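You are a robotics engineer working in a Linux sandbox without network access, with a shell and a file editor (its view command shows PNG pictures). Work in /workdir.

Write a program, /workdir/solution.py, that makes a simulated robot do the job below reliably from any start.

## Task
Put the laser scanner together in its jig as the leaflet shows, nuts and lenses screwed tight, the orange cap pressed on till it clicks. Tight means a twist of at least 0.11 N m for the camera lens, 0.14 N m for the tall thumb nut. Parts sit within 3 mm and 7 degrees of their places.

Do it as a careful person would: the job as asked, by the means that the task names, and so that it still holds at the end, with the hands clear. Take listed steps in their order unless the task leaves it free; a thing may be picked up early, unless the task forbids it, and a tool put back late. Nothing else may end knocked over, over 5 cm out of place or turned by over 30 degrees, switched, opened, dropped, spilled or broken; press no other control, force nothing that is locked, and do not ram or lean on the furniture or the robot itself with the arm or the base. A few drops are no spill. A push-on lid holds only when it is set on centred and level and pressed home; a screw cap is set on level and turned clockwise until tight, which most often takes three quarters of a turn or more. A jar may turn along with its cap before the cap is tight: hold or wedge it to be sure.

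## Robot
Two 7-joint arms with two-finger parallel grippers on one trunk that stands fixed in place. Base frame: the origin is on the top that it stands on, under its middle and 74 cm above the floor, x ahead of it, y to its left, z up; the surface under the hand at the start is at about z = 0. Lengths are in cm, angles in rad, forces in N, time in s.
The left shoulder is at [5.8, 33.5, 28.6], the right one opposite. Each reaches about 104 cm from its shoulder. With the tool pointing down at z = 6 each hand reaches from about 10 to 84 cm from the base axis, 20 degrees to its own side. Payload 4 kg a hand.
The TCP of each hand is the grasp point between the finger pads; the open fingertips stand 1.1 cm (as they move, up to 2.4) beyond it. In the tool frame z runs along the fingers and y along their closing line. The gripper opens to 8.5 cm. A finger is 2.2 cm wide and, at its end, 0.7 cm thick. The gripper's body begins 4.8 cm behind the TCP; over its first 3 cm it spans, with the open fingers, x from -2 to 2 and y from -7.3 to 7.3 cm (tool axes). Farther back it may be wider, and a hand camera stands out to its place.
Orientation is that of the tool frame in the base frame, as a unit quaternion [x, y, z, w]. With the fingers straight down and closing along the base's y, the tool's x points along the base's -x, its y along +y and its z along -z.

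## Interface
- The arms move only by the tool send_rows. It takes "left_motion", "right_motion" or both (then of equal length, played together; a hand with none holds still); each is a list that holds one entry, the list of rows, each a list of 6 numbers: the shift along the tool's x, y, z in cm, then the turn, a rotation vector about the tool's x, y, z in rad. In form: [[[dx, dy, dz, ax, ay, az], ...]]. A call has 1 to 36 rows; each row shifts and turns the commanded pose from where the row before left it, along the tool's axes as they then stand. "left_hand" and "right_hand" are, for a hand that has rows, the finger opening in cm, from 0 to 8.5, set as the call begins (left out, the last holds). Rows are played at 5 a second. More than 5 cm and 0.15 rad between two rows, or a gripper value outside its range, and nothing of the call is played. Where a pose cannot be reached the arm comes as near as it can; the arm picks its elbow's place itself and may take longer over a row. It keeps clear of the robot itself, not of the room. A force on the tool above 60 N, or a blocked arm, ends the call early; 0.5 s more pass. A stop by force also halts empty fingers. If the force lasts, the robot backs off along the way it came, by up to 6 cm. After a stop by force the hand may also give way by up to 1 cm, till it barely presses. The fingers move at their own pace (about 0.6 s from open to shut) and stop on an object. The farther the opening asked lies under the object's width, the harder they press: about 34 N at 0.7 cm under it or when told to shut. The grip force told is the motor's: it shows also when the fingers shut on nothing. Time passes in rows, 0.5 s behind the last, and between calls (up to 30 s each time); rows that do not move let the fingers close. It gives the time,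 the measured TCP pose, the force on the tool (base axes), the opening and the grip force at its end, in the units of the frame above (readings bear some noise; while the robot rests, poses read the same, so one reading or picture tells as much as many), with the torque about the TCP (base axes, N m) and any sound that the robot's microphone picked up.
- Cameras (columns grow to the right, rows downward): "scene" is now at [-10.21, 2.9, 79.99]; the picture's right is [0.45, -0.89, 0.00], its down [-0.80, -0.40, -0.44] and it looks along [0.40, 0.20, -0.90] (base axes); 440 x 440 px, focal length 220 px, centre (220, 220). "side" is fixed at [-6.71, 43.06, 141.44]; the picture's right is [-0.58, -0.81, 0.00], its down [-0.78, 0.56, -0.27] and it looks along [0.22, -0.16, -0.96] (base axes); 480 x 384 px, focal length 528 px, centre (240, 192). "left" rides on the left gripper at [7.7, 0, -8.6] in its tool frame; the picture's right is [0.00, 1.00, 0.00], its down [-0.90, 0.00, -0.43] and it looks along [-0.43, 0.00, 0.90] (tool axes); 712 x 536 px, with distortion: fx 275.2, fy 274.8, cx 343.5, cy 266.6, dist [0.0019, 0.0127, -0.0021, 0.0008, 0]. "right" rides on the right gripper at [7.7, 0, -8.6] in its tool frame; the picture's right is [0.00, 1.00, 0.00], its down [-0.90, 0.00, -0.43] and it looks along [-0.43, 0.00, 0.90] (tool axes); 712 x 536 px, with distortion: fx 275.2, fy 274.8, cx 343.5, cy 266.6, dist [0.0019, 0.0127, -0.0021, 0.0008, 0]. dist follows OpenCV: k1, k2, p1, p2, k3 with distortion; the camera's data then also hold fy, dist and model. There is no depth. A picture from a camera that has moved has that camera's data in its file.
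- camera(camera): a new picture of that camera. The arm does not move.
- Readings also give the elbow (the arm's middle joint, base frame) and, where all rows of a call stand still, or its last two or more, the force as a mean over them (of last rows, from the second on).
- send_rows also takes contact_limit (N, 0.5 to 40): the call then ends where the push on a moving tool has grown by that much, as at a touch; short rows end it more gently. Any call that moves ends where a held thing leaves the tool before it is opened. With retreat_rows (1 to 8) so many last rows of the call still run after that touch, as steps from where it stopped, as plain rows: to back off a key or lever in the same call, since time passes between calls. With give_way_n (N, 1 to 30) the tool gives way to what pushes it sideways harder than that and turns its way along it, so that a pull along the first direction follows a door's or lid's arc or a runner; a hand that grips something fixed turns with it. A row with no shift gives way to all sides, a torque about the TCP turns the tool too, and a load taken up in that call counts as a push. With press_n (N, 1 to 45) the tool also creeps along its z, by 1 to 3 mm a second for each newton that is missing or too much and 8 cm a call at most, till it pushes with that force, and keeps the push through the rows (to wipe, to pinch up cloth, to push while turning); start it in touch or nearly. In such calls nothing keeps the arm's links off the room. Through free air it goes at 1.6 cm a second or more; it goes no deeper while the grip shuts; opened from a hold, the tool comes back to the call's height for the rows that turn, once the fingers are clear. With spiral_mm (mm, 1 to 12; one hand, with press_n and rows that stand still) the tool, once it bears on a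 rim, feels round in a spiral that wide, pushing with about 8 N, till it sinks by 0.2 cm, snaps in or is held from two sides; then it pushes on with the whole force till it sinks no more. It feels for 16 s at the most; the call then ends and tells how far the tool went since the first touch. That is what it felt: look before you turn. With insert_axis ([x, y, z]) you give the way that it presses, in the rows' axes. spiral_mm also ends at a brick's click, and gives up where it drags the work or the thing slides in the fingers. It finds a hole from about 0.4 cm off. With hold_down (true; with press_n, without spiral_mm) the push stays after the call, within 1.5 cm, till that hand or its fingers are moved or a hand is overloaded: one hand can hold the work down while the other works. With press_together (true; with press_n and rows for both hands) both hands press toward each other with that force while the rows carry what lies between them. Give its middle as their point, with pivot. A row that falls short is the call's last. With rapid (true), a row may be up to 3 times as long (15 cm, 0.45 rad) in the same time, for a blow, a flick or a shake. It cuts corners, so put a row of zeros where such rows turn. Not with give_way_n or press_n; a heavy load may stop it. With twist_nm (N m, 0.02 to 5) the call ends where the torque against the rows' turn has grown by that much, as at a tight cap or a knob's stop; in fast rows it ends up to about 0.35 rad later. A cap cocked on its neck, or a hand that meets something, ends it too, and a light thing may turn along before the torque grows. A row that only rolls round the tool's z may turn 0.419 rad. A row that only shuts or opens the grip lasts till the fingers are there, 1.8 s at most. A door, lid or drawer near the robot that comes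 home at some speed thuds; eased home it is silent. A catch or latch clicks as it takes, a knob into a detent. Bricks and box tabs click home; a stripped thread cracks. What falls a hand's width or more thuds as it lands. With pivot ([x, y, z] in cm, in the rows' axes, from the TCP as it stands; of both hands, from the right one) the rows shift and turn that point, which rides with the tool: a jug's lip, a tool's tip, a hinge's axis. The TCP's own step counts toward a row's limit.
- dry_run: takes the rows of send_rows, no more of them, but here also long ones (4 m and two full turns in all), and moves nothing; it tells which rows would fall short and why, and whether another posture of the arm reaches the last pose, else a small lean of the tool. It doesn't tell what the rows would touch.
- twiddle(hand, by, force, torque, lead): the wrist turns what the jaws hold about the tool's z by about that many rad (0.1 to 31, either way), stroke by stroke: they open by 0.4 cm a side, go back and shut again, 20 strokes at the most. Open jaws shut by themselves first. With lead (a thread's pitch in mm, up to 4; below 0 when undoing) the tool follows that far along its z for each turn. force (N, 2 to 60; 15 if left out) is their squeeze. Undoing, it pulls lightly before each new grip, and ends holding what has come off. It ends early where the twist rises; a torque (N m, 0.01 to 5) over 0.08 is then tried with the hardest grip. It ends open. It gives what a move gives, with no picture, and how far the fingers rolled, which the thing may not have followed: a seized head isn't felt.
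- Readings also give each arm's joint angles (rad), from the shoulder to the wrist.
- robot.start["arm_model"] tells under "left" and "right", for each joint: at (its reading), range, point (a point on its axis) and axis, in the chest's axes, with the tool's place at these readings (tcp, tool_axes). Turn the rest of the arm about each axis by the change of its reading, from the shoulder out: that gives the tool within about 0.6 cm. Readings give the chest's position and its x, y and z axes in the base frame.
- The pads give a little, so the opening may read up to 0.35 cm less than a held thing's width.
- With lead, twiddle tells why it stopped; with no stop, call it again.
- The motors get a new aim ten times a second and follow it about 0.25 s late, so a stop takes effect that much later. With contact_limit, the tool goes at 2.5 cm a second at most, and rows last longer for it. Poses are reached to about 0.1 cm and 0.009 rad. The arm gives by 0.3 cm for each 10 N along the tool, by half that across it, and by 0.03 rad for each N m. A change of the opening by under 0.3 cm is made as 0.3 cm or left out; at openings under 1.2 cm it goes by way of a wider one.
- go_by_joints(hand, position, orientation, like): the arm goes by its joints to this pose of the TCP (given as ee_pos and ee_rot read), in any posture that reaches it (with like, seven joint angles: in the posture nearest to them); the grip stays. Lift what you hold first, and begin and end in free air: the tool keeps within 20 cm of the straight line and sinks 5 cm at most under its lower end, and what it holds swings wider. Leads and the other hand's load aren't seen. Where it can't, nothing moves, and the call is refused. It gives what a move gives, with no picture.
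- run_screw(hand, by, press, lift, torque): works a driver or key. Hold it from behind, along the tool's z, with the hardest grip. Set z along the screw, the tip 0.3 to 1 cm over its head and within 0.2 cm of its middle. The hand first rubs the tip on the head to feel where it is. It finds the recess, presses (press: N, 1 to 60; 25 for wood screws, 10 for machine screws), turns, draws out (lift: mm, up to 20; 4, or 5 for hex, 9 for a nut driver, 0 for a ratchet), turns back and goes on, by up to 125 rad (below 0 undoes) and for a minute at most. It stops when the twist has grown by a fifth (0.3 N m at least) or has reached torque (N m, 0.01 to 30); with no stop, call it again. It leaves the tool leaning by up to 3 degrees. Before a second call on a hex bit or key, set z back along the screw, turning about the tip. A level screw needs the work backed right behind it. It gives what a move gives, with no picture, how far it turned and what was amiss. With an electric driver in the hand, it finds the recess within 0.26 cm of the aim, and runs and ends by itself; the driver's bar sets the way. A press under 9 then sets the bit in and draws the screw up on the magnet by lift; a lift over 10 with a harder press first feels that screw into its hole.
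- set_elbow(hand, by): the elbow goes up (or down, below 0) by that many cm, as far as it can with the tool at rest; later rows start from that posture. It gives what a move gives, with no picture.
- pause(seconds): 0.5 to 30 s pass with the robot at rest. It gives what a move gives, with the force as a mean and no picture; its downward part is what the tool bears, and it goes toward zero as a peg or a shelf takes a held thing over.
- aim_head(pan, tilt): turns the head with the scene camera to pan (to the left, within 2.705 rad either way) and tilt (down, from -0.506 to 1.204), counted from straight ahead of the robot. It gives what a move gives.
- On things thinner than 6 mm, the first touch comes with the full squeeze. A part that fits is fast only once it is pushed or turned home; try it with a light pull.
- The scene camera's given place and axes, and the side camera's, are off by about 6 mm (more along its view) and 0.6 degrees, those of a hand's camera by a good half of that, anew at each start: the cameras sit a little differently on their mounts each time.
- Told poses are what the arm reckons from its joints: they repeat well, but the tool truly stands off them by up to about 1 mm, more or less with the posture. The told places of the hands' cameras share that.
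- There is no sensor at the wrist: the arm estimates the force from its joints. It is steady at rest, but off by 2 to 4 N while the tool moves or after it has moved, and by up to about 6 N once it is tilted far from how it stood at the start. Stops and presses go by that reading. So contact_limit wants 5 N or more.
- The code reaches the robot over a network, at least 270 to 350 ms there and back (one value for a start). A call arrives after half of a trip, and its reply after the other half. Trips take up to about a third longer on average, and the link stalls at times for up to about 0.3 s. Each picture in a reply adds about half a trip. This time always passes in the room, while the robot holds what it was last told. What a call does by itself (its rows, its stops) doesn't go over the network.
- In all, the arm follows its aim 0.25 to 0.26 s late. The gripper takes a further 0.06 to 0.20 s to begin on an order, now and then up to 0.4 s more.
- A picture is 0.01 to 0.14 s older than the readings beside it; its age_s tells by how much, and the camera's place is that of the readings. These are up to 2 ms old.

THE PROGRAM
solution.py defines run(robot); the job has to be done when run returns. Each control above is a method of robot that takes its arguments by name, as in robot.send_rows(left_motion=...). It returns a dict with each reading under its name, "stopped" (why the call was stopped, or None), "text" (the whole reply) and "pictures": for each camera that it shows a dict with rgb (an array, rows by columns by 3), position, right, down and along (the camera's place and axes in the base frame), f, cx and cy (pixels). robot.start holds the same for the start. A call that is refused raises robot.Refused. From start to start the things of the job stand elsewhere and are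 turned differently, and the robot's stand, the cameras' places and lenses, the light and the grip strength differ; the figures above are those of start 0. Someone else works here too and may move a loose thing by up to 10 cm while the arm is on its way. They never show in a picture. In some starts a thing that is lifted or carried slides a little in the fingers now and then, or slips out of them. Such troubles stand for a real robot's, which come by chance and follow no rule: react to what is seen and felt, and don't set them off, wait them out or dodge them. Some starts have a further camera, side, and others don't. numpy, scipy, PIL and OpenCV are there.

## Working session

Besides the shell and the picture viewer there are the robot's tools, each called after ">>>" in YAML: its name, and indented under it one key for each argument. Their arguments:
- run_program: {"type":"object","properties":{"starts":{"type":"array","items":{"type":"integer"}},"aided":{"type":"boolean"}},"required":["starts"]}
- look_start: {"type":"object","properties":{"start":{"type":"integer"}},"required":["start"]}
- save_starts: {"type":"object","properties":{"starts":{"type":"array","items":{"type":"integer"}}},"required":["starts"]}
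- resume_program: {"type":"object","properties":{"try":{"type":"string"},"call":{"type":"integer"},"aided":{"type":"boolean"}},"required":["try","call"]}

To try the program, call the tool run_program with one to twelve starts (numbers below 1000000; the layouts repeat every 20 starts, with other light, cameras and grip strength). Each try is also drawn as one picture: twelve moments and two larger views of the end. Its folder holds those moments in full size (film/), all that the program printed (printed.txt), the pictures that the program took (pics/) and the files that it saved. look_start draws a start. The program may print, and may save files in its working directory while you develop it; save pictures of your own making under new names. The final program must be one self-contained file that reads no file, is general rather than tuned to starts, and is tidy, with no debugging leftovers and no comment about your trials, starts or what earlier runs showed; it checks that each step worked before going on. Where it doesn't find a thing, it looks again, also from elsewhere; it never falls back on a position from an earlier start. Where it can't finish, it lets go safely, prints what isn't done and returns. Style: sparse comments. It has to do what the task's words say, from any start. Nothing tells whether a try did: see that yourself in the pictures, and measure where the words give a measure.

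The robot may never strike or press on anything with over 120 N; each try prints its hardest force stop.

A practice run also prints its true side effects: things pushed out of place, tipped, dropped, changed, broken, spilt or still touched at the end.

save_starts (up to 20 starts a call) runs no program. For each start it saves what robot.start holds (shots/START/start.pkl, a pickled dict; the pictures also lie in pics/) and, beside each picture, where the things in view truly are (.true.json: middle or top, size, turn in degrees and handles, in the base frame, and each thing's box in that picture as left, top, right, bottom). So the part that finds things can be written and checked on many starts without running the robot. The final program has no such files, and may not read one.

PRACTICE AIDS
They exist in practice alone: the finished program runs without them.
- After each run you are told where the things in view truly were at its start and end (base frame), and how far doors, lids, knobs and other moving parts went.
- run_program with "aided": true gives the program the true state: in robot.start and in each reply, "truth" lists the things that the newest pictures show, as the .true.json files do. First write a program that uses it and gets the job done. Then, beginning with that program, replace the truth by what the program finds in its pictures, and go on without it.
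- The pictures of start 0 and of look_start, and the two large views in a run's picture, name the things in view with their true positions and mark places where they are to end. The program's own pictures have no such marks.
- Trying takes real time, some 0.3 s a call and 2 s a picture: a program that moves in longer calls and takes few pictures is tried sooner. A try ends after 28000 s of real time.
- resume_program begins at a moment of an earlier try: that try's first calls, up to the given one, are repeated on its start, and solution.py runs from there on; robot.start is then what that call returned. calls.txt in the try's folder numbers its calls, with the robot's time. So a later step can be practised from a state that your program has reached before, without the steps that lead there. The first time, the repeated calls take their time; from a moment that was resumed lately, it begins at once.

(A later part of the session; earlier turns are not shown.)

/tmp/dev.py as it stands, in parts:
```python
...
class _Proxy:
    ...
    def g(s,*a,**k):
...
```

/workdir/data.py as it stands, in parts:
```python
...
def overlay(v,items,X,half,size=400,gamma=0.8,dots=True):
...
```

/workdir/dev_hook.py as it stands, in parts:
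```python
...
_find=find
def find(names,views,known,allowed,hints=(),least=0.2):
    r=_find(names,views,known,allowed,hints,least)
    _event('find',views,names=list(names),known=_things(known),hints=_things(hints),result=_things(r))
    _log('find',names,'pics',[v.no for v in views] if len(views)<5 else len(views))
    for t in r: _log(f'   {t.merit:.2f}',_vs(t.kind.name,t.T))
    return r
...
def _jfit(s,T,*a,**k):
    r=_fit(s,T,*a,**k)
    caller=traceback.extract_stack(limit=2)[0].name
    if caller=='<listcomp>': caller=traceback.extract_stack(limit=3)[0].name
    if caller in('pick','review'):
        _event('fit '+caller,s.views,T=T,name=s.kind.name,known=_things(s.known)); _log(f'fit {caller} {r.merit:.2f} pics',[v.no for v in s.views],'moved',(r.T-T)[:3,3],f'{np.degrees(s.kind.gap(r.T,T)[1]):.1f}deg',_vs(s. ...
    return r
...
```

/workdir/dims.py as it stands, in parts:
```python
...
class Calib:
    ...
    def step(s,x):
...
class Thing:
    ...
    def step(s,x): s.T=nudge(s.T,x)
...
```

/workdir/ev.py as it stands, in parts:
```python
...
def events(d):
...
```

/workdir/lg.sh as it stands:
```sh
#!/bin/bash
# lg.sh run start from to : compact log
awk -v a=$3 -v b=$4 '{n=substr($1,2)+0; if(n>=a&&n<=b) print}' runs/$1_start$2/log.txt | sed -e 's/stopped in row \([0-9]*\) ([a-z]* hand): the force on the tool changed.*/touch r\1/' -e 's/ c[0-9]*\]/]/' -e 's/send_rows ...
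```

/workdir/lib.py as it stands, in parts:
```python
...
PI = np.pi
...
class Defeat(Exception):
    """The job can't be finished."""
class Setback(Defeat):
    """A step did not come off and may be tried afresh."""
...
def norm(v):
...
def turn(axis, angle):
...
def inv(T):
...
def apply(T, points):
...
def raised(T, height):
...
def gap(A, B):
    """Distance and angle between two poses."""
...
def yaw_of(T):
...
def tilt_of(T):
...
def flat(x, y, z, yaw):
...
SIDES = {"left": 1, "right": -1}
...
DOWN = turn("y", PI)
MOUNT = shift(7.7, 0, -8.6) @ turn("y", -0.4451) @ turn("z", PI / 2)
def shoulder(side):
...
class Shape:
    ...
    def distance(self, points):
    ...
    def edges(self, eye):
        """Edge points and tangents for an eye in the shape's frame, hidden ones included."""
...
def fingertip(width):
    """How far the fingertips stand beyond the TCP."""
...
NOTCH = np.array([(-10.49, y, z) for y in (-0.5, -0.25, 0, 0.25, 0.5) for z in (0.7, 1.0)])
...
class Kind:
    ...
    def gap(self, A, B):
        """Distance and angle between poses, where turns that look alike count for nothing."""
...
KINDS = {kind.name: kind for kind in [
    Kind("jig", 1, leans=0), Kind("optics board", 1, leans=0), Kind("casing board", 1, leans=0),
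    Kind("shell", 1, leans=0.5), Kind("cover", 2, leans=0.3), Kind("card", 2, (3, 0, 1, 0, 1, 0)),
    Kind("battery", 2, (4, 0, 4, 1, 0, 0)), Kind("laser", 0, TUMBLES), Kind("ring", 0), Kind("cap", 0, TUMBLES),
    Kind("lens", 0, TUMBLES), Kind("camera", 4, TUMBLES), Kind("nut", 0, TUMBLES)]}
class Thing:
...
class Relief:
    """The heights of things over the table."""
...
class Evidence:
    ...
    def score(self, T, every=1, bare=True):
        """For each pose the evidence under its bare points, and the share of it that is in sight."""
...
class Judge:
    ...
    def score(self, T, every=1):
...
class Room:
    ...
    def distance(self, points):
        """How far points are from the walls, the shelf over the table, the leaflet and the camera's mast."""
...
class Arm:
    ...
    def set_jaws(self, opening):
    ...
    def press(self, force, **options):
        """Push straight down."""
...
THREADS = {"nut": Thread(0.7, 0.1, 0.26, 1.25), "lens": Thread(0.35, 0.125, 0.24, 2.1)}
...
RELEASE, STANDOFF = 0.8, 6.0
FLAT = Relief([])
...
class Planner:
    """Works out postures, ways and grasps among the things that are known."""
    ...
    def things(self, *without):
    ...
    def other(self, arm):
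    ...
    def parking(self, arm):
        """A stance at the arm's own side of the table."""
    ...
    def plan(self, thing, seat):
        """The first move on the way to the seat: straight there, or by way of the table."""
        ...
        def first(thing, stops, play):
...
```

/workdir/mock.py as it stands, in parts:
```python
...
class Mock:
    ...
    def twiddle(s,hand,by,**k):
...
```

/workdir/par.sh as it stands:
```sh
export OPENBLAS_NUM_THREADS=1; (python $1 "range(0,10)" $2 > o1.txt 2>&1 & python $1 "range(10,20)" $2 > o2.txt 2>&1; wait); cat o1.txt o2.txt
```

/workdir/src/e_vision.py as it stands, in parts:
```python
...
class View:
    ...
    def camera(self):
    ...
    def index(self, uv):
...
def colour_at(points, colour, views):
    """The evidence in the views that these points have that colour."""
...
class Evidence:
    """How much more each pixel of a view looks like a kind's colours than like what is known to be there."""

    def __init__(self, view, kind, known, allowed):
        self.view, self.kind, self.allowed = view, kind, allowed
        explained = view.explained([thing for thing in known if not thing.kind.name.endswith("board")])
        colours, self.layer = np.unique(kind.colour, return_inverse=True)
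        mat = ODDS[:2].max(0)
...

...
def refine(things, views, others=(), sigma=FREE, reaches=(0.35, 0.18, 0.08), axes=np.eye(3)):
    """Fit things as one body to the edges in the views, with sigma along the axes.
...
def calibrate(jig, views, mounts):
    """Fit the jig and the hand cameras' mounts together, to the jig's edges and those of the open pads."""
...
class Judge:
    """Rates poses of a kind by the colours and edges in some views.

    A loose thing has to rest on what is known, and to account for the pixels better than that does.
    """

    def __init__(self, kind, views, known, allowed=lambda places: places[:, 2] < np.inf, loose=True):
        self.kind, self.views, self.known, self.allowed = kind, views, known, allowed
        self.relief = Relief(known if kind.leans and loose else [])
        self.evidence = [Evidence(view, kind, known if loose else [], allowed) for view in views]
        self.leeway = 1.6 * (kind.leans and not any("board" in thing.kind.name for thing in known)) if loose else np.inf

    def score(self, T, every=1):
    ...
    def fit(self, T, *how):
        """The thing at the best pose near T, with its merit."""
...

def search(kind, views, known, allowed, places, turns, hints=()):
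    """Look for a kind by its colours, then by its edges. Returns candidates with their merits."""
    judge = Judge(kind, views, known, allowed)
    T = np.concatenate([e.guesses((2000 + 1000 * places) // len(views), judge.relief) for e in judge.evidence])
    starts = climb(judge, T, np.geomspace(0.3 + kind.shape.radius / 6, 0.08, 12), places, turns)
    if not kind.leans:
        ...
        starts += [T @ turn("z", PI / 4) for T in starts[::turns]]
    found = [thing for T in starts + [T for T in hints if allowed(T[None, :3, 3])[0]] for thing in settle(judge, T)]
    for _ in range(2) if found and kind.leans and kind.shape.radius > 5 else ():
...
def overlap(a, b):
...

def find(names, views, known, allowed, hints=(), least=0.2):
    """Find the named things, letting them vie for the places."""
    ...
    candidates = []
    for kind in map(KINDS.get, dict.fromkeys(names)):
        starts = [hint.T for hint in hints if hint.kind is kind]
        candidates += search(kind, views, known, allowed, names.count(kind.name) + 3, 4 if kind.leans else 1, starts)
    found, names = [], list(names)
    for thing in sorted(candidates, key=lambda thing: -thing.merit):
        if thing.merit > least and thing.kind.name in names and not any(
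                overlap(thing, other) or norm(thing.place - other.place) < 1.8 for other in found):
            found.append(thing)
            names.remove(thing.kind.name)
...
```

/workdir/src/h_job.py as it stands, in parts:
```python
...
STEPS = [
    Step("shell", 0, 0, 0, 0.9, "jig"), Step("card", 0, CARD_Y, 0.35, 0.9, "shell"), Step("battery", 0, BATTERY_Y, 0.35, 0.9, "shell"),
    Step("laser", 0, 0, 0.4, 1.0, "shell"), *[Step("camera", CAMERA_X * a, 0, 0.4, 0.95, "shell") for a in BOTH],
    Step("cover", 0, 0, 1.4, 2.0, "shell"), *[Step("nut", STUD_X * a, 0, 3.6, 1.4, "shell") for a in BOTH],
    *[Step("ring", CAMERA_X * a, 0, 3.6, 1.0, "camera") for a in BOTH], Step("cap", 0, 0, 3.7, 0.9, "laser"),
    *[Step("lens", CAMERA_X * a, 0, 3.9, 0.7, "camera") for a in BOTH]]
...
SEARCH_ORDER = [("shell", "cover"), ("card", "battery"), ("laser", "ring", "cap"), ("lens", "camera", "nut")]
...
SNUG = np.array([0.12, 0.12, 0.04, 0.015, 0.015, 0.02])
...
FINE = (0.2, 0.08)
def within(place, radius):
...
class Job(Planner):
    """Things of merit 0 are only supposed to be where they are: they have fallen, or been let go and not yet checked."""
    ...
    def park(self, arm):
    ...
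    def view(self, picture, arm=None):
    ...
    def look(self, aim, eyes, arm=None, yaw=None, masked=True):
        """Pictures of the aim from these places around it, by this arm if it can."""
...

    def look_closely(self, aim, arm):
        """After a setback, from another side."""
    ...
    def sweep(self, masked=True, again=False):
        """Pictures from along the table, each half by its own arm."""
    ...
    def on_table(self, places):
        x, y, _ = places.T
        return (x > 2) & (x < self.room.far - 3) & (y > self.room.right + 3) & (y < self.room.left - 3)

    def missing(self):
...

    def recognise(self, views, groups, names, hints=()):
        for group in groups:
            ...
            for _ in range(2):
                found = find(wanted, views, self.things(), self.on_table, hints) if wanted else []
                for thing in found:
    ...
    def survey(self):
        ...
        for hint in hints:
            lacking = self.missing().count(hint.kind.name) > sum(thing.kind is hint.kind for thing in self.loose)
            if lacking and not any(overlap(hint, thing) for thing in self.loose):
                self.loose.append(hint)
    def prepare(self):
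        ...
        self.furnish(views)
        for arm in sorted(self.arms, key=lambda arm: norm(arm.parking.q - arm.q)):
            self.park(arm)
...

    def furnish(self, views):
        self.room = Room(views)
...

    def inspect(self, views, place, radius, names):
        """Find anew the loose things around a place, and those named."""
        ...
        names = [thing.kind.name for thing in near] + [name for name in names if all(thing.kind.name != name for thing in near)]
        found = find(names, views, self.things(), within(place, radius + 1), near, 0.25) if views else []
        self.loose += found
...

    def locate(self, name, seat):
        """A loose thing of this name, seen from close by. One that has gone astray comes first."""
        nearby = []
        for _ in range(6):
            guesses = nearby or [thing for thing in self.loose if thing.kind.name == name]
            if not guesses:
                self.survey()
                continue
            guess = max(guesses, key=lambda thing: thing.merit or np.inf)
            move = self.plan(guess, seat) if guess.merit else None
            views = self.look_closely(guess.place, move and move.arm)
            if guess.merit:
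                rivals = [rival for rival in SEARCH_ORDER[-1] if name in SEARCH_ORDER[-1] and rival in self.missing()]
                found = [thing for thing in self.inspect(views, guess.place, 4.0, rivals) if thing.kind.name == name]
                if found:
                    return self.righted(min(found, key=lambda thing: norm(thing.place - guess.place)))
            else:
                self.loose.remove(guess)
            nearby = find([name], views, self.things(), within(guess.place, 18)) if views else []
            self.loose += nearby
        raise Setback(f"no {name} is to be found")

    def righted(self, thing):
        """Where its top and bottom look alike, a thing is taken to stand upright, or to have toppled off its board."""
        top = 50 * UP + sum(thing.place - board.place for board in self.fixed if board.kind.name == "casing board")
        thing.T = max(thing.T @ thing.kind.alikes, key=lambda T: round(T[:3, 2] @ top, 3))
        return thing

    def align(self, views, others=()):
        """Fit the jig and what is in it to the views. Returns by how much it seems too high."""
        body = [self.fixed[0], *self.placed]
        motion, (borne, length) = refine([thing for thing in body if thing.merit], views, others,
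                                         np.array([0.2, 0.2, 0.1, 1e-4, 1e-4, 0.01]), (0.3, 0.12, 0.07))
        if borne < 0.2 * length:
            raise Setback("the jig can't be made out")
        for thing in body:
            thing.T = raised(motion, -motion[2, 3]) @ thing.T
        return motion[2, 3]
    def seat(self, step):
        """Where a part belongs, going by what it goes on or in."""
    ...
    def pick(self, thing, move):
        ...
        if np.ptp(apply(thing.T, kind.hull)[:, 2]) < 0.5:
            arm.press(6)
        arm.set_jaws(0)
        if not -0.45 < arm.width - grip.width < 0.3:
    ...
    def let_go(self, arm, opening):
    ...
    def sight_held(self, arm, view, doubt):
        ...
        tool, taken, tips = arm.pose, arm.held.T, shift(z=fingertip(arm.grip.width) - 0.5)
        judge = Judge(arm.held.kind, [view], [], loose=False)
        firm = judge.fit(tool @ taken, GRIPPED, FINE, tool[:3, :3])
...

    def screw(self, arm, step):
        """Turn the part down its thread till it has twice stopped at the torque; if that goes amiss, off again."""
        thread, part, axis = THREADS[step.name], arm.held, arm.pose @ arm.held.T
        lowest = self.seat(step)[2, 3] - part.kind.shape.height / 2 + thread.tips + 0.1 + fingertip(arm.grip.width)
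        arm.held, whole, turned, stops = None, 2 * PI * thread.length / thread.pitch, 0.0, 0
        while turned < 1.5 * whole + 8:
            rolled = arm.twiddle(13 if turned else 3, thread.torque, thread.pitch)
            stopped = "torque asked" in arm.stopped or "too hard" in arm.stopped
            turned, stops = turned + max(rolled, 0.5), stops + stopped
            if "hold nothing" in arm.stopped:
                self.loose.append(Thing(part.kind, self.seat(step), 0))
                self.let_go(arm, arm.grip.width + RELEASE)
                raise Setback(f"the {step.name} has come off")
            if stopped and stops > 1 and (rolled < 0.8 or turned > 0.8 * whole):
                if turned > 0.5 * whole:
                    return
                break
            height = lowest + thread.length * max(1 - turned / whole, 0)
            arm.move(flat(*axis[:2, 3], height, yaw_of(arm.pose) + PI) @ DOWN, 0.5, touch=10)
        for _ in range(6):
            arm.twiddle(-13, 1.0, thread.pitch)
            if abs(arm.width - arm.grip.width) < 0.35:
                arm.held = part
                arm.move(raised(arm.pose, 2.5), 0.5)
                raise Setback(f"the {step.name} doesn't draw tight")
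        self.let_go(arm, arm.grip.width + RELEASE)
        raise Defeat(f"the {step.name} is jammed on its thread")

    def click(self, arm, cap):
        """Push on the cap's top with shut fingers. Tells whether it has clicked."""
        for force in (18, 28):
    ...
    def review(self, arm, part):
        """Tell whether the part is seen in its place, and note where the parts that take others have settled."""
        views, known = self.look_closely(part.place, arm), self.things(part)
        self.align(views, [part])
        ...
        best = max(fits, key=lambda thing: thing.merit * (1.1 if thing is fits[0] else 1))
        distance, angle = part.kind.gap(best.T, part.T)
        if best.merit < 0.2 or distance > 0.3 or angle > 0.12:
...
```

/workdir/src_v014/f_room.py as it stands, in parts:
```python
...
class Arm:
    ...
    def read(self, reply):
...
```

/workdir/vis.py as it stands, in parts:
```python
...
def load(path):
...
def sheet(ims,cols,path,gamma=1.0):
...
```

```bash
cd /workdir && ./lg.sh 017 100 108 118 200 | tail -9; echo; ./lg.sh 017 101 108 119 200 | tail -9; echo; ./lg.sh 017 113 186 196 200 | tail -9; echo; ./lg.sh 017 101 125 135 200 | tail -9; cat dev_card.py | head -50
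```

```text
[110 t297] . left {contact_limit: 20} p [31.86 50.12 5.88] F [1.7 2.6 0.1] w 8.48 g 0.1 
[111 t300] . left {contact_limit: 8} p [29.45 49.9 2.79] F [0.7 2.8 -1.1] w 8.48 g 0.0 
[112 t302] . left {press_n: 6, insert_axis: [0.6162717229597501, 0.024041597517662282, 0.7871665421427794]} p [29.5 49.94 2.41] F [0.4 2. 5.8] w 8.51 g 1.6 
[113 t304] . left {left_hand: 0.0} p [30.17 49.88 3.35] F [9. -1.5 27.5] w 0.0 g 29.3 
[114 t307] . left {left_hand: 8.5} p [30.15 49.85 3.32] F [0.1 2.1 -1. ] w 8.51 g 0.0 
[116 t310] . left {contact_limit: 20} p [33.79 50.23 8.13] F [1. 1.5 1. ] w 8.51 g 0.1 
[116 t310] !!! SETBACK Setback the fingers missed the card @ [assemble, advance, carry, pick]
[116 t310] === attempt card 1
[116 t310] plan left w7.6 play 1.4 cost 9.9 lean 38 hold [0.24 -0. 2.04] table [26.17 79.43 2.3 ] lean 52

[112 t299] fit pick 0.74 pics [35] moved [-0.07 -0.03 0.02] 0.6deg card [23.53 40.31 0.59] tilt 93 | true tilt 95 err [0.03 0.11 -0.11] dyaw 0.4
[113 t302] . right {contact_limit: 20} p [22.91 38.74 6.75] F [-1.5 -1.2 -1. ] w 3.96 g 0.0 
[114 t304] . right {contact_limit: 8} p [23.05 39.21 2.86] F [-1. -0.1 0. ] w 3.96 g 0.0 
[115 t306] . right {right_hand: 0.0} p [23.04 39.31 3.14] F [-1.2 -1. 1.8] w 0.0 g 11.9 
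[116 t308] . right {right_hand: 3.9} p [23.05 39.21 2.86] F [-0.3 -1.5 0. ] w 3.91 g 0.7 
[117 t310] !!! SETBACK Setback the fingers missed the card @ [assemble, advance, carry, pick]
[117 t310] === attempt card 1
[117 t310] plan right w2.5 play 1.4 cost 8.0 lean 8 hold [0.84 -0. 2.42] table [33.46 15.01 2.58] lean 0
[118 t312] . right {right_hand: 8.5} p [22.83 38.48 8.78] F [-0.5 -1.5 -1.1] w 8.51 g 0.1 

[188 t484] . left {contact_limit: 20} p [27.46 19.2 4.53] F [0.4 1.5 -1.8] w 8.52 g 0.1 
[189 t487] . left {contact_limit: 8} p [26.63 16.22 1.96] F [0. 2.1 -1.1] w 8.52 g 0.1 
[190 t489] . left {press_n: 6, insert_axis: [-0.7737162330108495, -0.005641652613037633, 0.6335071921701404]} p [26.61 16.27 1.54] F [0.8 1.8 5.9] w 8.52 g 0.0 
[191 t491] . left {left_hand: 0.0} p [26.78 16.51 2.37] F [7.8 8.4 30. ] w 2.32 g 9.7 
[192 t494] . left {left_hand: 8.5} p [26.6 16.52 2.34] F [-0.8 2.5 -1.7] w 8.52 g 0.0 
[194 t497] . left {contact_limit: 20} p [28.17 20.96 6.15] F [0.4 2.3 -1.9] w 8.52 g 0.0 
[194 t497] !!! SETBACK Setback the fingers missed the card @ [assemble, advance, carry, pick]
[194 t497] === attempt card 1
[194 t497] plan left w7.6 play 1.4 cost 14.2 lean 53 hold [-0.38 0. 2.31] seat

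[125 t326] 0.66 card [24.18 39.88 0.53] tilt 92 | true tilt 94 err [0.18 0.08 -0.07] dyaw -0.2
[125 t326] plan right w2.5 play 1.4 cost 7.1 lean 7 hold [0.84 -0. 2.42] table [29.75 -23.85 2.58] lean 0
[125 t326] pick
[126 t330] . right {right_hand: 3.9} p [23.76 39.99 16.17] F [-1.3 -0.5 -0.3] w 3.89 g 0.0 
[128 t335] fit pick 0.75 pics [39] moved [-0.06 -0.02 0.01] 0.5deg card [24.12 39.87 0.53] tilt 92 | true tilt 94 err [0.12 0.07 -0.07] dyaw -0.1
[129 t338] . right {contact_limit: 20} p [23.48 38.38 6.86] F [-0.3 -1.7 -0.6] w 3.89 g 0.1 
[130 t340] . right {contact_limit: 8} p [23.57 38.82 2.83] F [-1.2 -1.8 -1.4] w 3.89 g 0.1 
[131 t342] . right {right_hand: 0.0} p [23.58 38.82 2.87] F [-1.7 -2.4 -0.6] w 2.53 g 22.0 
[132 t343] set_down

def _assemble(j):
    step=STEPS[1]; kind=KINDS['card']
    th=j.locate('card',j.seat(step))
    mv=next(j.detours(th,Relief(j.things(th)),1.4,j.arms[:1],0))
    j.pick(th,mv); arm=mv.arm; j.set_down(arm,mv.outcome)
    th=j.locate('card',j.seat(step)); arm=j.arms[0]
    def stance(tools,w):
        q,c=j.accesses(arm,tools,w); k=c.argmin()
        if not np.isfinite(c[k]): raise Setback('no access')
        return Stance(tools[k],q[k])
    if rank(th.T)==0:
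        st=stance(flat(*th.place[:2],4.0,yaw_of(th.T))@shift(y=-2.5)@turn('z',[0,PI])@DOWN,1)
        j.travel(arm,st,0.0); arm.move(flat(*th.place[:2],4.0,yaw_of(th.T))@shift(y=1.0)@inv(flat(*th.place[:2],4.0,yaw_of(th.T))@shift(y=-2.5))@st.tool,0.5); arm.move(raised(arm.pose,5))
    tests=[(2.5,0,8,0),(2.5,0,8,2.1),(7.6,0,8,0),(7.6,30,8,0),(7.6,45,8,0),(7.6,45,8,7.25),(7.6,45,16,0),(7.6,38,16,7.25),(7.6,38,4,7.25),(7.6,45,25,7.25),(2.5,0,0,2.1),(7.6,45,0,7.25)]
    k0=(_START*3)%len(tests)
    for w,lean,force,close in tests[k0:]+tests[:k0]:
      try:
        th=j.locate('card',j.seat(step))
        if rank(th.T)!=1: _log('TEST card not lying'); continue
        long=th.T[:3,0]; yaw=np.arctan2(long[1],long[0])+(PI/2 if w>3 else 0); a=np.radians(lean)
        opening=min(w+1.4,8.5)
        R=flat(*th.place[:2],0,yaw)@turn('z',[0,PI])@DOWN
        tools=np.concatenate([R@turn('y',s*a)@shift(x=-(1.1 if lean else 0)*sg,z=-fingertip(w)) for s in (1,-1) for sg in [np.sign((DOWN@turn('y',s*a))[2,0]*-1) or 1]])
        tools=tools[tools[:,2,0]>-0.01]
        st=stance(tools,opening)
        j.travel(arm,j.backed(arm,st,-STANDOFF*st.tool[:3,2]),opening)
        motion,(b,l)=refine([th],[j.picture(arm)],j.things(th),SNUG*[1,1,0.01,0.01,0.01,1],FINE)
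        goal=motion@st.tool
        arm.move(raised(goal,0.5)@shift(z=-3)); arm.move(raised(goal,0.5),0.5,touch=8)
        down=(-arm.pose[2,:3]).tolist(); ax={'insert_axis':down} if lean else {}
        if force:
            arm.set_jaws(w+0.6)
            arm.rows(np.zeros((8,6)),press_n=force,**ax)
            z0=(arm.pose-goal)[2,3]
            arm.rows(np.zeros((6,6)),press_n=force,left_hand=close,**ax)
        else:
            arm.move(raised(goal,-0.15),0.2,touch=12); z0=(arm.pose-goal)[2,3]; arm.set_jaws(close)
        z1=(arm.pose-goal)[2,3]; w1=arm.width
        arm.move(raised(goal,1.5),0.4,touch=30); arm.move(raised(goal,8),2)
        top=arm.pose; v=j.picture(arm); t1=_D.now.get('card',[{}])[0]; w2=arm.width
        t2={}
        if w2>w-0.5:
            Q=follow(arm.side,arm.q,line(top,top@turn('y',-np.sign(goal[2,0] or 1)*0)))
            arm.move(raised(goal,12),4); arm.move(top,4); j.picture(arm); t2=_D.now.get('card',[{}])[0]
        _log(f'TEST w{w} lean {lean} F{force} close {close}: z {z0:.2f} {z1:.2f} width {w1} {w2} {arm.width}',t1.get('centre'),t1.get('tilt'),t2.get('centre'),t2.get('tilt'))
        if arm.width>w-0.5: arm.move(raised(goal,0.4),1.0,touch=8)
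        arm.set_jaws(opening); arm.move(raised(arm.pose,6))
        th.merit=0
      except Setback as e: _log('TEST failed',w,lean,e)
```

```bash
cd /workdir && cp -r src src_v017 && python - <<'E'
import re
def sub(f,a,b,n=1):
    s=open(f).read(); assert s.count(a)>=1,(f,a); assert n is None or s.count(a)==n,(f,a,s.count(a)); open(f,'w').write(s.replace(a,b))
f='src/e_vision.py'
sub(f,'''    def __init__(self, view, kind, known, allowed):
        self.view, self.kind, self.allowed = view, kind, allowed
        explained = view.explained([thing for thing in known if not thing.kind.name.endswith("board")])
''','''    def __init__(self, view, kind, known, allowed, contest):
        self.view, self.kind, self.allowed = view, kind, allowed
        explained = contest * view.explained([thing for thing in known if contest and not thing.kind.name.endswith("board")])
''')
sub(f,'''    A loose thing has to rest on what is known, and to account for the pixels better than that does.
    """

    def __init__(self, kind, views, known, allowed=lambda places: places[:, 2] < np.inf, loose=True):
        self.kind, self.views, self.known, self.allowed = kind, views, known, allowed
        self.relief = Relief(known if kind.leans and loose else [])
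        self.evidence = [Evidence(view, kind, known if loose else [], allowed) for view in views]
        self.leeway = 1.6 * (kind.leans and not any("board" in thing.kind.name for thing in known)) if loose else np.inf
''','''    With contest, the thing has to rest on what is known, which lays claim to the pixels with that weight.
    """

    def __init__(self, kind, views, known, allowed=lambda places: places[:, 2] < np.inf, contest=0.0):
        self.kind, self.views, self.known, self.allowed = kind, views, known, allowed
        self.relief = Relief(known if kind.leans and contest else [])
        self.evidence = [Evidence(view, kind, known, allowed, contest) for view in views]
        self.leeway = 1.6 * (kind.leans and not any("board" in thing.kind.name for thing in known)) if contest else np.inf
''')
sub(f,'''def search(kind, views, known, allowed, places, turns, hints=()):
    """Look for a kind by its colours, then by its edges. Returns candidates with their merits."""
    judge = Judge(kind, views, known, allowed)
    T = np.concatenate([e.guesses((2000 + 1000 * places) // len(views), judge.relief) for e in judge.evidence])
''','''def search(judge, places, hints):
    """Look for a kind by its colours, then by its edges. Returns candidates with their merits."""
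    kind, turns = judge.kind, 4 if judge.kind.leans else 1
    T = np.concatenate([e.guesses((2000 + 1000 * places) // len(judge.views), judge.relief) for e in judge.evidence])
''')
sub(f,"if allowed(T[None, :3, 3])[0]]","if judge.allowed(T[None, :3, 3])[0]]")
sub(f,"def find(names, views, known, allowed, hints=(), least=0.2):","def find(names, views, known, allowed, hints=(), least=0.2, contest=1.0):")
sub(f,'''    for kind in map(KINDS.get, dict.fromkeys(names)):
        starts = [hint.T for hint in hints if hint.kind is kind]
        candidates += search(kind, views, known, allowed, names.count(kind.name) + 3, 4 if kind.leans else 1, starts)
''','''    for kind in map(KINDS.get, dict.fromkeys(names if views else ())):
        starts = [hint.T for hint in hints if hint.kind is kind]
        candidates += search(Judge(kind, views, known, allowed, contest), names.count(kind.name) + 3, starts)
''')
f='src/h_job.py'
sub(f,'''        x, y, _ = places.T
        return (x > 2) & (x < self.room.far - 3) & (y > self.room.right + 3) & (y < self.room.left - 3)
''','''        return (places[:, 0] > 2) & (places[:, 1] > self.room.right + 3) & (self.room.distance(places) > 0)
''')
sub(f,'''    def recognise(self''','''    def lacks(self, name):
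        return self.missing().count(name) > sum(thing.kind.name == name for thing in self.loose)

    def recognise(self''')
sub(f,"found = find(wanted, views, self.things(), self.on_table, hints) if wanted else []","found = find(wanted, views, self.things(), self.on_table, hints)")
sub(f,'''            lacking = self.missing().count(hint.kind.name) > sum(thing.kind is hint.kind for thing in self.loose)
            if lacking and not any(''','''            if self.lacks(hint.kind.name) and not any(''')
s=open(f).read()
a=s.index('        for arm in sorted(self.arms, key=lambda arm: norm(arm.parking.q - arm.q)):'); b=s.index('    def furnish')
s=s[:a]+'''        for tries in range(4):
            with contextlib.suppress(Setback):
                for arm in sorted(self.arms, key=lambda arm: norm(arm.parking.q - arm.q)):
                    self.park(arm)
                survey = self.sweep(masked=False, again=tries > 0)
                self.furnish(views + survey)
                survey += self.find_jig(list(map(self.room.mask, survey)))
                break
        else:
            raise Defeat("the jig is not to be found")
        boards = ("optics board", "casing board")
        self.recognise(survey, [SEARCH_ORDER[0], boards, *SEARCH_ORDER[1:]], [*boards, *self.missing()])

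'''+s[b:]
s=s.replace('''    def inspect(self''','''    def find_jig(self, survey):
        """Find the jig and calibrate the hand cameras on it. Returns the further views taken for that."""
        for jig in find(["jig"], survey, [], self.on_table):
            views = []
            for arm in sorted(self.arms, key=lambda arm: arm.is_parked):
                x, y, _ = shoulder(arm.side) - jig.place
                for turned in (-1.6, 0, 1.6):
                    views += self.look(jig.place, [(7, 0, 24)], arm, np.arctan2(y, x) + turned * SIDES[arm.side])
            close = [view for view in survey + views if norm(view.camera[:3, 3] - jig.place) < 42]
            calibrate(jig, close, [arm.mount for arm in self.arms])
            jig.T = min(jig.T @ turn("z", [0, PI]), key=lambda T: colour_at(apply(T, NOTCH), "yellow", close))
            borne, length = refine([jig], close, (), SNUG, FINE)[1]
            if borne > max(0.3 * length, 400):
                self.fixed.append(jig)
                return views
        for arm in self.arms:
            arm.mount[:] = MOUNT
        raise Setback("the jig can't be made out")

    def inspect(self''')
a=s.index('    def locate'); b=s.index('    def righted')
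s=s[:a]+'''    def locate(self, name, seat):
        """A loose thing of this name, seen from close by. One that has gone astray comes first."""
        nearby = []
        for _ in range(6):
            guesses = nearby or [thing for thing in self.loose if thing.kind.name == name]
            if guesses:
                guess = max(guesses, key=lambda thing: thing.merit or np.inf)
                move = self.plan(guess, seat) if guess.merit else None
                views = self.look_closely(guess.place, move and move.arm)
                if guess.merit:
                    rivals = [rival for rival in SEARCH_ORDER[-1] if name in SEARCH_ORDER[-1] and rival in self.missing()]
                    found = [thing for thing in self.inspect(views, guess.place, 4.0, rivals) if thing.kind.name == name]
                    if found:
                        return self.righted(min(found, key=lambda thing: norm(thing.place - guess.place)))
                else:
                    self.loose.remove(guess)
                nearby = find([name], views, self.things(), within(guess.place, 18))
                self.loose += nearby
            else:
                self.survey()
            if self.lacks(name) and not nearby:
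                thing = self.sight(Thing(KINDS[name], seat), self.look_closely(seat[:3, 3]), within(self.fixed[0].place, 14))
                if thing.merit > 0.32:
                    self.loose.append(thing)
                    return self.righted(thing)
        raise Setback(f"no {name} is to be found")

    def sight(self, part, views, allowed):
        """The best fit of a part in its seat, over it, or elsewhere on the work, where colours tell little."""
        known = self.things(part)
        judge, sigma = Judge(part.kind, views, known), SNUG * [1, 1, 2, 2, 2, 1]
        fits = [judge.fit(raised(part.T, height), sigma, FINE) for height in (0, 0.35, 0.7)]
        if fits[0].merit < 0.36:
            fits += [judge.fit(thing.T, sigma, FINE) for thing in find([part.kind.name], views, known, allowed, contest=0.3)]
        return max(fits, key=lambda thing: thing.merit * (1.1 if thing is fits[0] else 1))

'''+s[b:]
a=s.index('        views, known = self.look_closely(part.place, arm), self.things(part)'); b=s.index('        distance, angle = part.kind.gap(best.T, part.T)')
s=s[:a]+'''        views = self.look_closely(part.place, arm)
        self.align(views, [part])
        best = self.sight(part, views, within(part.place, 3))
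'''+s[b:]
a=s.index('    def screw'); b=s.index('    def click')
s=s[:a]+'''    def screw(self, arm, step):
        """Turn the part down its thread till it has twice stopped at the torque; if that goes amiss, off again."""
        thread, kind, axis = THREADS[step.name], arm.held.kind, arm.pose @ arm.held.T
        lowest = self.seat(step)[2, 3] - kind.shape.height / 2 + thread.tips + 0.1 + fingertip(arm.grip.width)
        arm.held, whole, turned, stops = None, 2 * PI * thread.length / thread.pitch, 0.0, 0

        def centre():
            height = lowest + thread.length * np.clip(1 - turned / whole, 0, 1)
            arm.move(flat(*axis[:2, 3], height, yaw_of(arm.pose) + PI) @ DOWN, 0.5, touch=10)

        while turned < 1.5 * whole + 8:
            rolled = arm.twiddle(13 if turned else 3, thread.torque, thread.pitch)
            stopped = "torque asked" in arm.stopped or "too hard" in arm.stopped
            turned, stops = turned + max(rolled, 0.5), stops + stopped
            if "nothing" in arm.stopped or stopped and stops > 1 and (rolled < 0.8 or turned > 0.8 * whole):
                if stopped and turned > 0.5 * whole:
                    return
                break
            centre()
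        turned = min(turned, whole)
        for _ in range(8):
            if turned > -PI and "nothing" not in arm.stopped:
                centre()
                turned -= arm.twiddle(-min(turned + 2 * PI, 13), 1.0, thread.pitch)
        is_off = turned <= -PI or "nothing" in arm.stopped
        self.loose.append(Thing(kind, self.seat(step), 0))
        self.let_go(arm, arm.grip.width + RELEASE)
        raise Setback(f"the {step.name} doesn't draw tight") if is_off else Defeat(f"the {step.name} is jammed on its thread")

'''+s[b:]
open(f,'w').write(s)
sub(f,"found = find(names, views, self.things(), within(place, radius + 1), near, 0.25) if views else []","found = find(names, views, self.things(), within(place, radius + 1), near, 0.25)")
sub(f,"def look_closely(self, aim, arm):","def look_closely(self, aim, arm=None):")
sub(f,"Judge(arm.held.kind, [view], [], loose=False)","Judge(arm.held.kind, [view], [])")
sub(f,'''            arm.press(6)
        arm.set_jaws(0)''','''            arm.press(8)
            arm.press(8, **{arm.side + "_hand": 0.0})
        arm.set_jaws(0)''')
f='dev_hook.py'
sub(f,'''def find(names,views,known,allowed,hints=(),least=0.2):
    r=_find(names,views,known,allowed,hints,least)
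''','''def find(names,views,known,allowed,hints=(),least=0.2,contest=1.0):
    r=_find(names,views,known,allowed,hints,least,contest)
    if not names: return r
''')
sub(f,"names=list(names),known","names=list(names),contest=contest,known")
sub(f,"if caller in('pick','review'):","if caller in('pick','sight'):")
E
python build.py dev_hook.py; grep -n "search(\|loose=" t4[3-6].py mock.py st.py | head
```

```text
t44.py:6:    found=search(kind,views,known,allowed,places,turns); judge=Judge(kind,views,known,allowed)
```

```bash
cd /workdir && python - <<'E'
def sub(f,a,b,n=1):
    s=open(f).read(); assert s.count(a)==n,(f,a,s.count(a)); open(f,'w').write(s.replace(a,b))
f='src/h_job.py'
sub(f,'''            arm.press(8, **{arm.side + "_hand": 0.0})
        arm.set_jaws(0)''','''            arm.press(8, **{arm.side + "_hand": 0.0})
        else:
            arm.set_jaws(0)''')
sub(f,'''        self.align(views, [part])
        best =''','''        best =''')
sub(f,'''        known = self.things(part)
        judge, sigma''','''        self.align(views, [part])
        known = self.things(part)
        judge, sigma''')
E
python build.py dev_hook.py; cat > t51.py <<'E'
from ev import *
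import sys,time
runs=sorted(os.path.basename(p) for p in glob.glob('runs/01[57]_start*'))
for k in eval(sys.argv[1]):
    if k%2: continue
    d=runs[k]; last=-1; out=[]
    for e in events(d):
        if e['what']!='fit review' or e['n']==last: continue
        last=e['n']; V=views(d,e)
        j=Job.__new__(Job); Planner.__init__(j,[]); j.fixed,j.placed,j.loose=(things(e[x]) for x in('fixed','placed','loose'))
        part=j.placed[-1]
        pos=j.sight(part,V,within(part.place,3)); part.merit=1
        if len(j.placed)==14: continue
        step=STEPS[len(j.placed)]; seat=j.seat(step)
        neg=j.sight(Thing(KINDS[step.name],seat),V,within(j.fixed[0].place,14))
        out.append(f'+{part.kind.name} {pos.merit:.2f} -{step.name} {neg.merit:.2f}'+('' if norm(neg.place-seat[:3,3])<1 else '*'))
    print(d,' | '.join(out),flush=True)
E
time bash par.sh t51.py
```

```text
015_start10 +shell 0.81 -card 0.34 | +card 0.65 -battery 0.14 | +battery 0.76 -laser 0.00 | +laser 0.30 -camera 0.12 | +camera 0.48 -camera 0.07 | +camera 0.49 -cover 0.00 | +cover 0.62 -nut 0.25* | +ring 0.75 -ring 0.42* | +ring 0.75 -cap 0.00
015_start13 +shell 0.91 -card 0.00
015_start15 +shell 0.92 -card 0.48 | +card 0.59 -battery 0.17 | +battery 0.71 -laser 0.00 | +laser 0.37 -camera 0.13 | +camera 0.51 -camera 0.28 | +camera 0.56 -cover 0.00 | +cover 0.73 -nut 0.14
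015_start19 +shell 0.85 -card 0.36 | +card 0.57 -battery 0.14 | +battery 0.78 -laser 0.00 | +laser 0.36 -camera 0.27 | +camera 0.50 -camera 0.38* | +camera 0.50 -cover 0.00 | +cover 0.71 -nut 0.17 | +ring 0.80 -ring 0.45* | +ring 0.81 -cap 0.00
015_start6 +shell 0.90 -card 0.33 | +card 0.53 -battery 0.09 | +battery 0.68 -laser 0.00 | +laser 0.28 -camera 0.16 | +camera 0.47 -camera 0.12 | +camera 0.58 -cover 0.00 | +cover 0.74 -nut 0.14
017_start100 +shell 0.82 -card 0.30* | +card 0.56 -battery 0.17 | +battery 0.73 -laser 0.00 | +laser 0.32 -camera 0.27 | +camera 0.52 -camera 0.00 | +camera 0.57 -cover 0.00 | +cover 0.65 -nut 0.13
017_start102 +shell 0.83 -card 0.37 | +card 0.60 -battery 0.27 | +battery 0.78 -laser 0.00 | +laser 0.46 -camera 0.25 | +camera 0.54 -camera 0.33* | +camera 0.60 -cover 0.00 | +cover 0.80 -nut 0.10 | +ring 0.85 -ring 0.42* | +ring 0.77 -cap 0.00
017_start104 +shell 0.96 -card 0.30 | +card 0.61 -battery 0.04 | +battery 0.75 -laser 0.00 | +laser 0.37 -camera 0.26* | +camera 0.58 -camera 0.00 | +camera 0.56 -cover 0.00 | +cover 0.60 -nut 0.11 | +ring 0.80 -ring 0.82* | +ring 0.80 -cap 0.00
017_start108 +shell 0.95 -card 0.37 | +card 0.51 -battery 0.16 | +battery 0.59 -laser 0.00 | +laser 0.35 -camera 0.00 | +camera 0.59 -camera 0.00 | +camera 0.55 -cover 0.00 | +cover 0.76 -nut 0.09 | +ring 0.82 -ring 0.41* | +ring 0.79 -cap 0.00
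017_start115 
real	2m14.972s
user	4m16.526s
sys	0m1.271s
```

```bash
cd /workdir && cat > t52.py <<'E'
from ev import *
import sys,time
runs=sorted(os.path.basename(p) for p in glob.glob('runs/01[57]_start*'))
R={}
for k in eval(sys.argv[1]):
    d=runs[k]; last=-1; out=[]
    for e in events(d):
        if e['what']!='fit review' or e['n']==last: continue
        last=e['n']; V=views(d,e)
        j=Job.__new__(Job); Planner.__init__(j,[]); j.fixed,j.placed,j.loose=(things(e[x]) for x in('fixed','placed','loose'))
        part=j.placed[-1]; step=STEPS[len(j.placed)]
        for sign,kind,T,known in (('+',part.kind,part.T,j.things(part)),('-',KINDS[step.name],j.seat(step),j.things())):
            row=[]
            for c in (0,0.3,0.6):
                J=Judge(kind,V,known,contest=c); J.relief=FLAT; J.leeway=np.inf
                row.append(max(J.fit(raised(T,h),SNUG*[1,1,2,2,2,1],FINE).merit for h in ((0,) if sign=='+' else (0,0.35,0.7))))
            R.setdefault(sign+kind.name,[]).append(row)
pickle.dump(R,open(f'cache/t52_{k}.pkl','wb'))
E
bash par.sh t52.py; python - <<'E'
import pickle,numpy as np
np.set_printoptions(precision=2,suppress=True)
A,B=(pickle.load(open(f'/workdir/cache/t52_{k}.pkl','rb')) for k in (9,19))
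for k in sorted(set(A)|set(B),key=lambda k:k[1:]+k[0]):
    r=np.array(A.get(k,[])+B.get(k,[])); print(k,len(r),'min',r.min(0),'med',np.median(r,0),'max',r.max(0))
E
```

```text
+battery 17 min [0.51 0.48 0.41] med [0.71 0.68 0.6 ] max [0.83 0.8  0.69]
-battery 18 min [0.06 0.   0.  ] med [0.16 0.   0.  ] max [0.28 0.16 0.  ]
+camera 33 min [0.47 0.39 0.  ] med [0.54 0.48 0.37] max [0.6  0.55 0.48]
-camera 34 min [0. 0. 0.] med [0.12 0.   0.  ] max [0.24 0.19 0.08]
-cap 10 min [0. 0. 0.] med [0. 0. 0.] max [0. 0. 0.]
+card 18 min [0.36 0.3  0.  ] med [0.58 0.52 0.36] max [0.65 0.61 0.49]
-card 21 min [0. 0. 0.] med [0.2 0.  0. ] max [0.32 0.16 0.  ]
+cover 16 min [0.55 0.51 0.41] med [0.72 0.64 0.5 ] max [0.8  0.74 0.61]
-cover 16 min [0. 0. 0.] med [0. 0. 0.] max [0.1 0.  0. ]
+laser 17 min [0.28 0.28 0.26] med [0.35 0.33 0.31] max [0.46 0.44 0.42]
-laser 17 min [0. 0. 0.] med [0. 0. 0.] max [0. 0. 0.]
-nut 16 min [0.1  0.06 0.  ] med [0.12 0.09 0.  ] max [0.17 0.13 0.  ]
+ring 20 min [0.65 0.64 0.63] med [0.79 0.78 0.76] max [0.85 0.83 0.82]
-ring 10 min [0. 0. 0.] med [0. 0. 0.] max [0. 0. 0.]
+shell 21 min [0.55 0.52 0.48] med [0.84 0.8  0.74] max [0.99 0.96 0.93]
```

```bash
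cd /workdir && python - <<'E'
def sub(f,a,b,n=1):
    s=open(f).read(); assert s.count(a)==n,(f,a,s.count(a)); open(f,'w').write(s.replace(a,b))
f='src/e_vision.py'
sub(f,'''    With contest, the thing has to rest on what is known, which lays claim to the pixels with that weight.
    """

    def __init__(self, kind, views, known, allowed=lambda places: places[:, 2] < np.inf, contest=0.0):
        self.kind, self.views, self.known, self.allowed = kind, views, known, allowed
        self.relief = Relief(known if kind.leans and contest else [])
        self.evidence = [Evidence(view, kind, known, allowed, contest) for view in views]
        self.leeway = 1.6 * (kind.leans and not any("board" in thing.kind.name for thing in known)) if contest else np.inf
''','''    What is known lays claim to the pixels, with the weight contest. A thing sought in allowed places has to rest on it.
    """

    def __init__(self, kind, views, known=(), contest=1.0, allowed=None):
        self.kind, self.views, self.known = kind, views, known
        self.allowed = allowed or (lambda places: places[:, 2] < np.inf)
        self.relief = Relief(known if kind.leans and allowed else [])
        self.evidence = [Evidence(view, kind, known, self.allowed, contest) for view in views]
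        self.leeway = 1.6 * (kind.leans and not any("board" in thing.kind.name for thing in known)) if allowed else np.inf
''')
sub(f,"if contest and not thing.kind.name.endswith","if not thing.kind.name.endswith")
sub(f,"Judge(kind, views, known, allowed, contest)","Judge(kind, views, known, contest, allowed)")
sub(f,'''        if thing.merit > least and thing.kind.name in names and not any(
                overlap(thing, other) or norm(thing.place - other.place) < 1.8 for other in found):
''','''        rivals = found + [twin for twin in known if twin.kind is thing.kind]
        if thing.merit > least and thing.kind.name in names and not any(
                overlap(thing, other) or norm(thing.place - other.place) < 1.8 for other in rivals):
''')
f='src/h_job.py'
sub(f,"Judge(arm.held.kind, [view], [])","Judge(arm.held.kind, [view])")
sub(f,'''        judge, sigma = Judge(part.kind, views, known), SNUG * [1, 1, 2, 2, 2, 1]
        fits = [judge.fit(raised(part.T, height), sigma, FINE) for height in (0, 0.35, 0.7)]
        if fits[0].merit < 0.36:
            fits += [judge.fit(thing.T, sigma, FINE) for thing in find([part.kind.name], views, known, allowed, contest=0.3)]
''','''        judge, sigma = Judge(part.kind, views, known, 0.3), SNUG * [1, 1, 2, 2, 2, 1]
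        fits = [judge.fit(raised(part.T, height), sigma, FINE) for height in (0, 0.35, 0.7)]
        if fits[0].merit < 0.33:
            fits += [judge.fit(thing.T, sigma, FINE) for thing in find([part.kind.name], views, known, allowed, contest=0.3)]
''')
sub(f,"if thing.merit > 0.32:","if thing.merit > 0.26:")
E
python build.py dev_hook.py; sed -i 's/if k%2: continue/if k%2==0: continue/' t51.py; time bash par.sh t51.py
```

```text
015_start12 +shell 0.74 -card 0.09 | +card 0.58 -battery 0.00 | +battery 0.68 -laser 0.00 | +laser 0.32 -camera 0.00 | +camera 0.48 -camera 0.00 | +camera 0.44 -cover 0.00 | +cover 0.60 -nut 0.07
015_start14 +shell 0.96 -card 0.40 | +card 0.54 -battery 0.00 | +battery 0.79 -laser 0.00 | +laser 0.41 -camera 0.00 | +camera 0.46 -camera 0.00 | +camera 0.51 -cover 0.00 | +cover 0.69 -nut 0.07 | +ring 0.72 -ring 0.00 | +ring 0.76 -cap 0.00
015_start16 +shell 0.81 -card 0.25 | +shell 0.87 -card 0.38 | +shell 0.86 -card 0.38 | +card 0.33 -battery 0.06 | +battery 0.67 -laser 0.00 | +laser 0.31 -camera 0.00 | +camera 0.48 -camera 0.00
015_start2 +shell 0.80 -card 0.00 | +card 0.58 -battery 0.11 | +battery 0.70 -laser 0.00 | +laser 0.41 -camera 0.05 | +camera 0.45 -camera 0.30* | +camera 0.51 -cover 0.00 | +cover 0.66 -nut 0.17* | +ring 0.83 -ring 0.00 | +ring 0.79 -cap 0.00
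015_start8 +shell 0.83 -card 0.27 | +card 0.48 -battery 0.08 | +battery 0.49 -laser 0.00 | +laser 0.36 -camera 0.00 | +camera 0.50 -camera 0.32* | +camera 0.55 -cover 0.00 | +cover 0.65 -nut 0.09 | +ring 0.80 -ring 0.00 | +ring 0.79 -cap 0.00
017_start101 +shell 0.78 -card 0.00 | +card 0.44 -battery 0.00
017_start103 +shell 0.92 -card 0.20 | +card 0.56 -battery 0.00 | +battery 0.57 -laser 0.00 | +laser 0.35 -camera 0.15 | +camera 0.43 -camera 0.00 | +camera 0.50 -cover 0.00 | +cover 0.71 -nut 0.09 | +ring 0.73 -ring 0.00 | +ring 0.76 -cap 0.00
017_start106 +shell 0.84 -card 0.25 | +card 0.50 -battery 0.10 | +battery 0.67 -laser 0.00 | +laser 0.29 -camera 0.29* | +camera 0.54 -camera 0.37* | +camera 0.54 -cover 0.00 | +cover 0.62 -nut 0.08
017_start113 +shell 0.80 -card 0.20 | +card 0.45 -battery 0.16 | +battery 0.75 -laser 0.00 | +laser 0.34 -camera 0.07 | +camera 0.42 -camera 0.00 | +camera 0.49 -cover 0.00 | +cover 0.54 -nut 0.06
017_start116 +shell 0.68 -card 0.00 | +card 0.55 -battery 0.00 | +battery 0.60 -laser 0.00 | +laser 0.28 -camera 0.27* | +camera 0.49 -camera 0.20 | +camera 0.43 -cover 0.00 | +cover 0.51 -nut 0.11 | +ring 0.64 -ring 0.00 | +ring 0.67 -cap 0.00
real	2m14.288s
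user	4m6.239s
sys	0m1.211s
```

```bash
cd /workdir && cat > t53.py <<'E'
from ev import *
ims=[]
for d,idx in (('015_start14',0),('015_start16',1),('017_start106',4),('017_start106',3),('015_start8',4),('015_start2',4)):
    E=[]; last=-1
    for e in events(d):
        if e['what']=='fit review' and e['n']!=last: last=e['n']; E.append(e)
    e=E[idx]; V=views(d,e)
    j=Job.__new__(Job); Planner.__init__(j,[]); j.fixed,j.placed,j.loose=(things(e[x]) for x in('fixed','placed','loose'))
    j.placed[-1].merit=1; step=STEPS[len(j.placed)]; seat=j.seat(step)
    neg=max((j.sight(Thing(KINDS[step.name],seat),V,within(j.fixed[0].place,14)) for _ in range(2)),key=lambda t:t.merit)
    J=Judge(neg.kind,V,j.things(),0.3,within(j.fixed[0].place,14))
    print(d,step.name,'%.2f'%neg.merit,(inv(seat)@neg.T)[:3,3],'tilt %.0f'%np.degrees(tilt_of(neg.T)),'colour',J.score(neg.T[None]),refine([neg],V,j.things(),SNUG,FINE)[1],[o.kind.name for o in j.things() if overlap(neg,o)])
    for v in V: ims.append(overlay(v,[(neg.kind.shape,neg.T)],neg.place,6,300))
vis.sheet(ims,6,'v/g.png')
E
python t53.py
```

```text
015_start14 card 0.42 [-0.36 -0.45 -0.59] tilt 110 colour [0.32] [291.   514.77] ['shell']
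015_start16 card 0.16 [-0.03  0.08  0.29] tilt 4 colour [0.02] [222.3  501.14] ['shell']
017_start106 camera 0.00 [ 0.01 -0.04 -0.16] tilt 2 colour [0.01] [ 69.1  201.63] ['shell']
017_start106 camera 0.23 [ 2.96 -0.95 -0.07] tilt 94 colour [0.32] [ 91.08 294.22] ['shell']
015_start8 camera 0.30 [ 2.25 -3.27 -1.01] tilt 94 colour [0.22] [ 79.21 150.88] ['jig', 'shell']
015_start2 camera 0.35 [ 1.24  3.26 -0.55] tilt 74 colour [0.07] [126.35 195.06] ['jig', 'shell']
```

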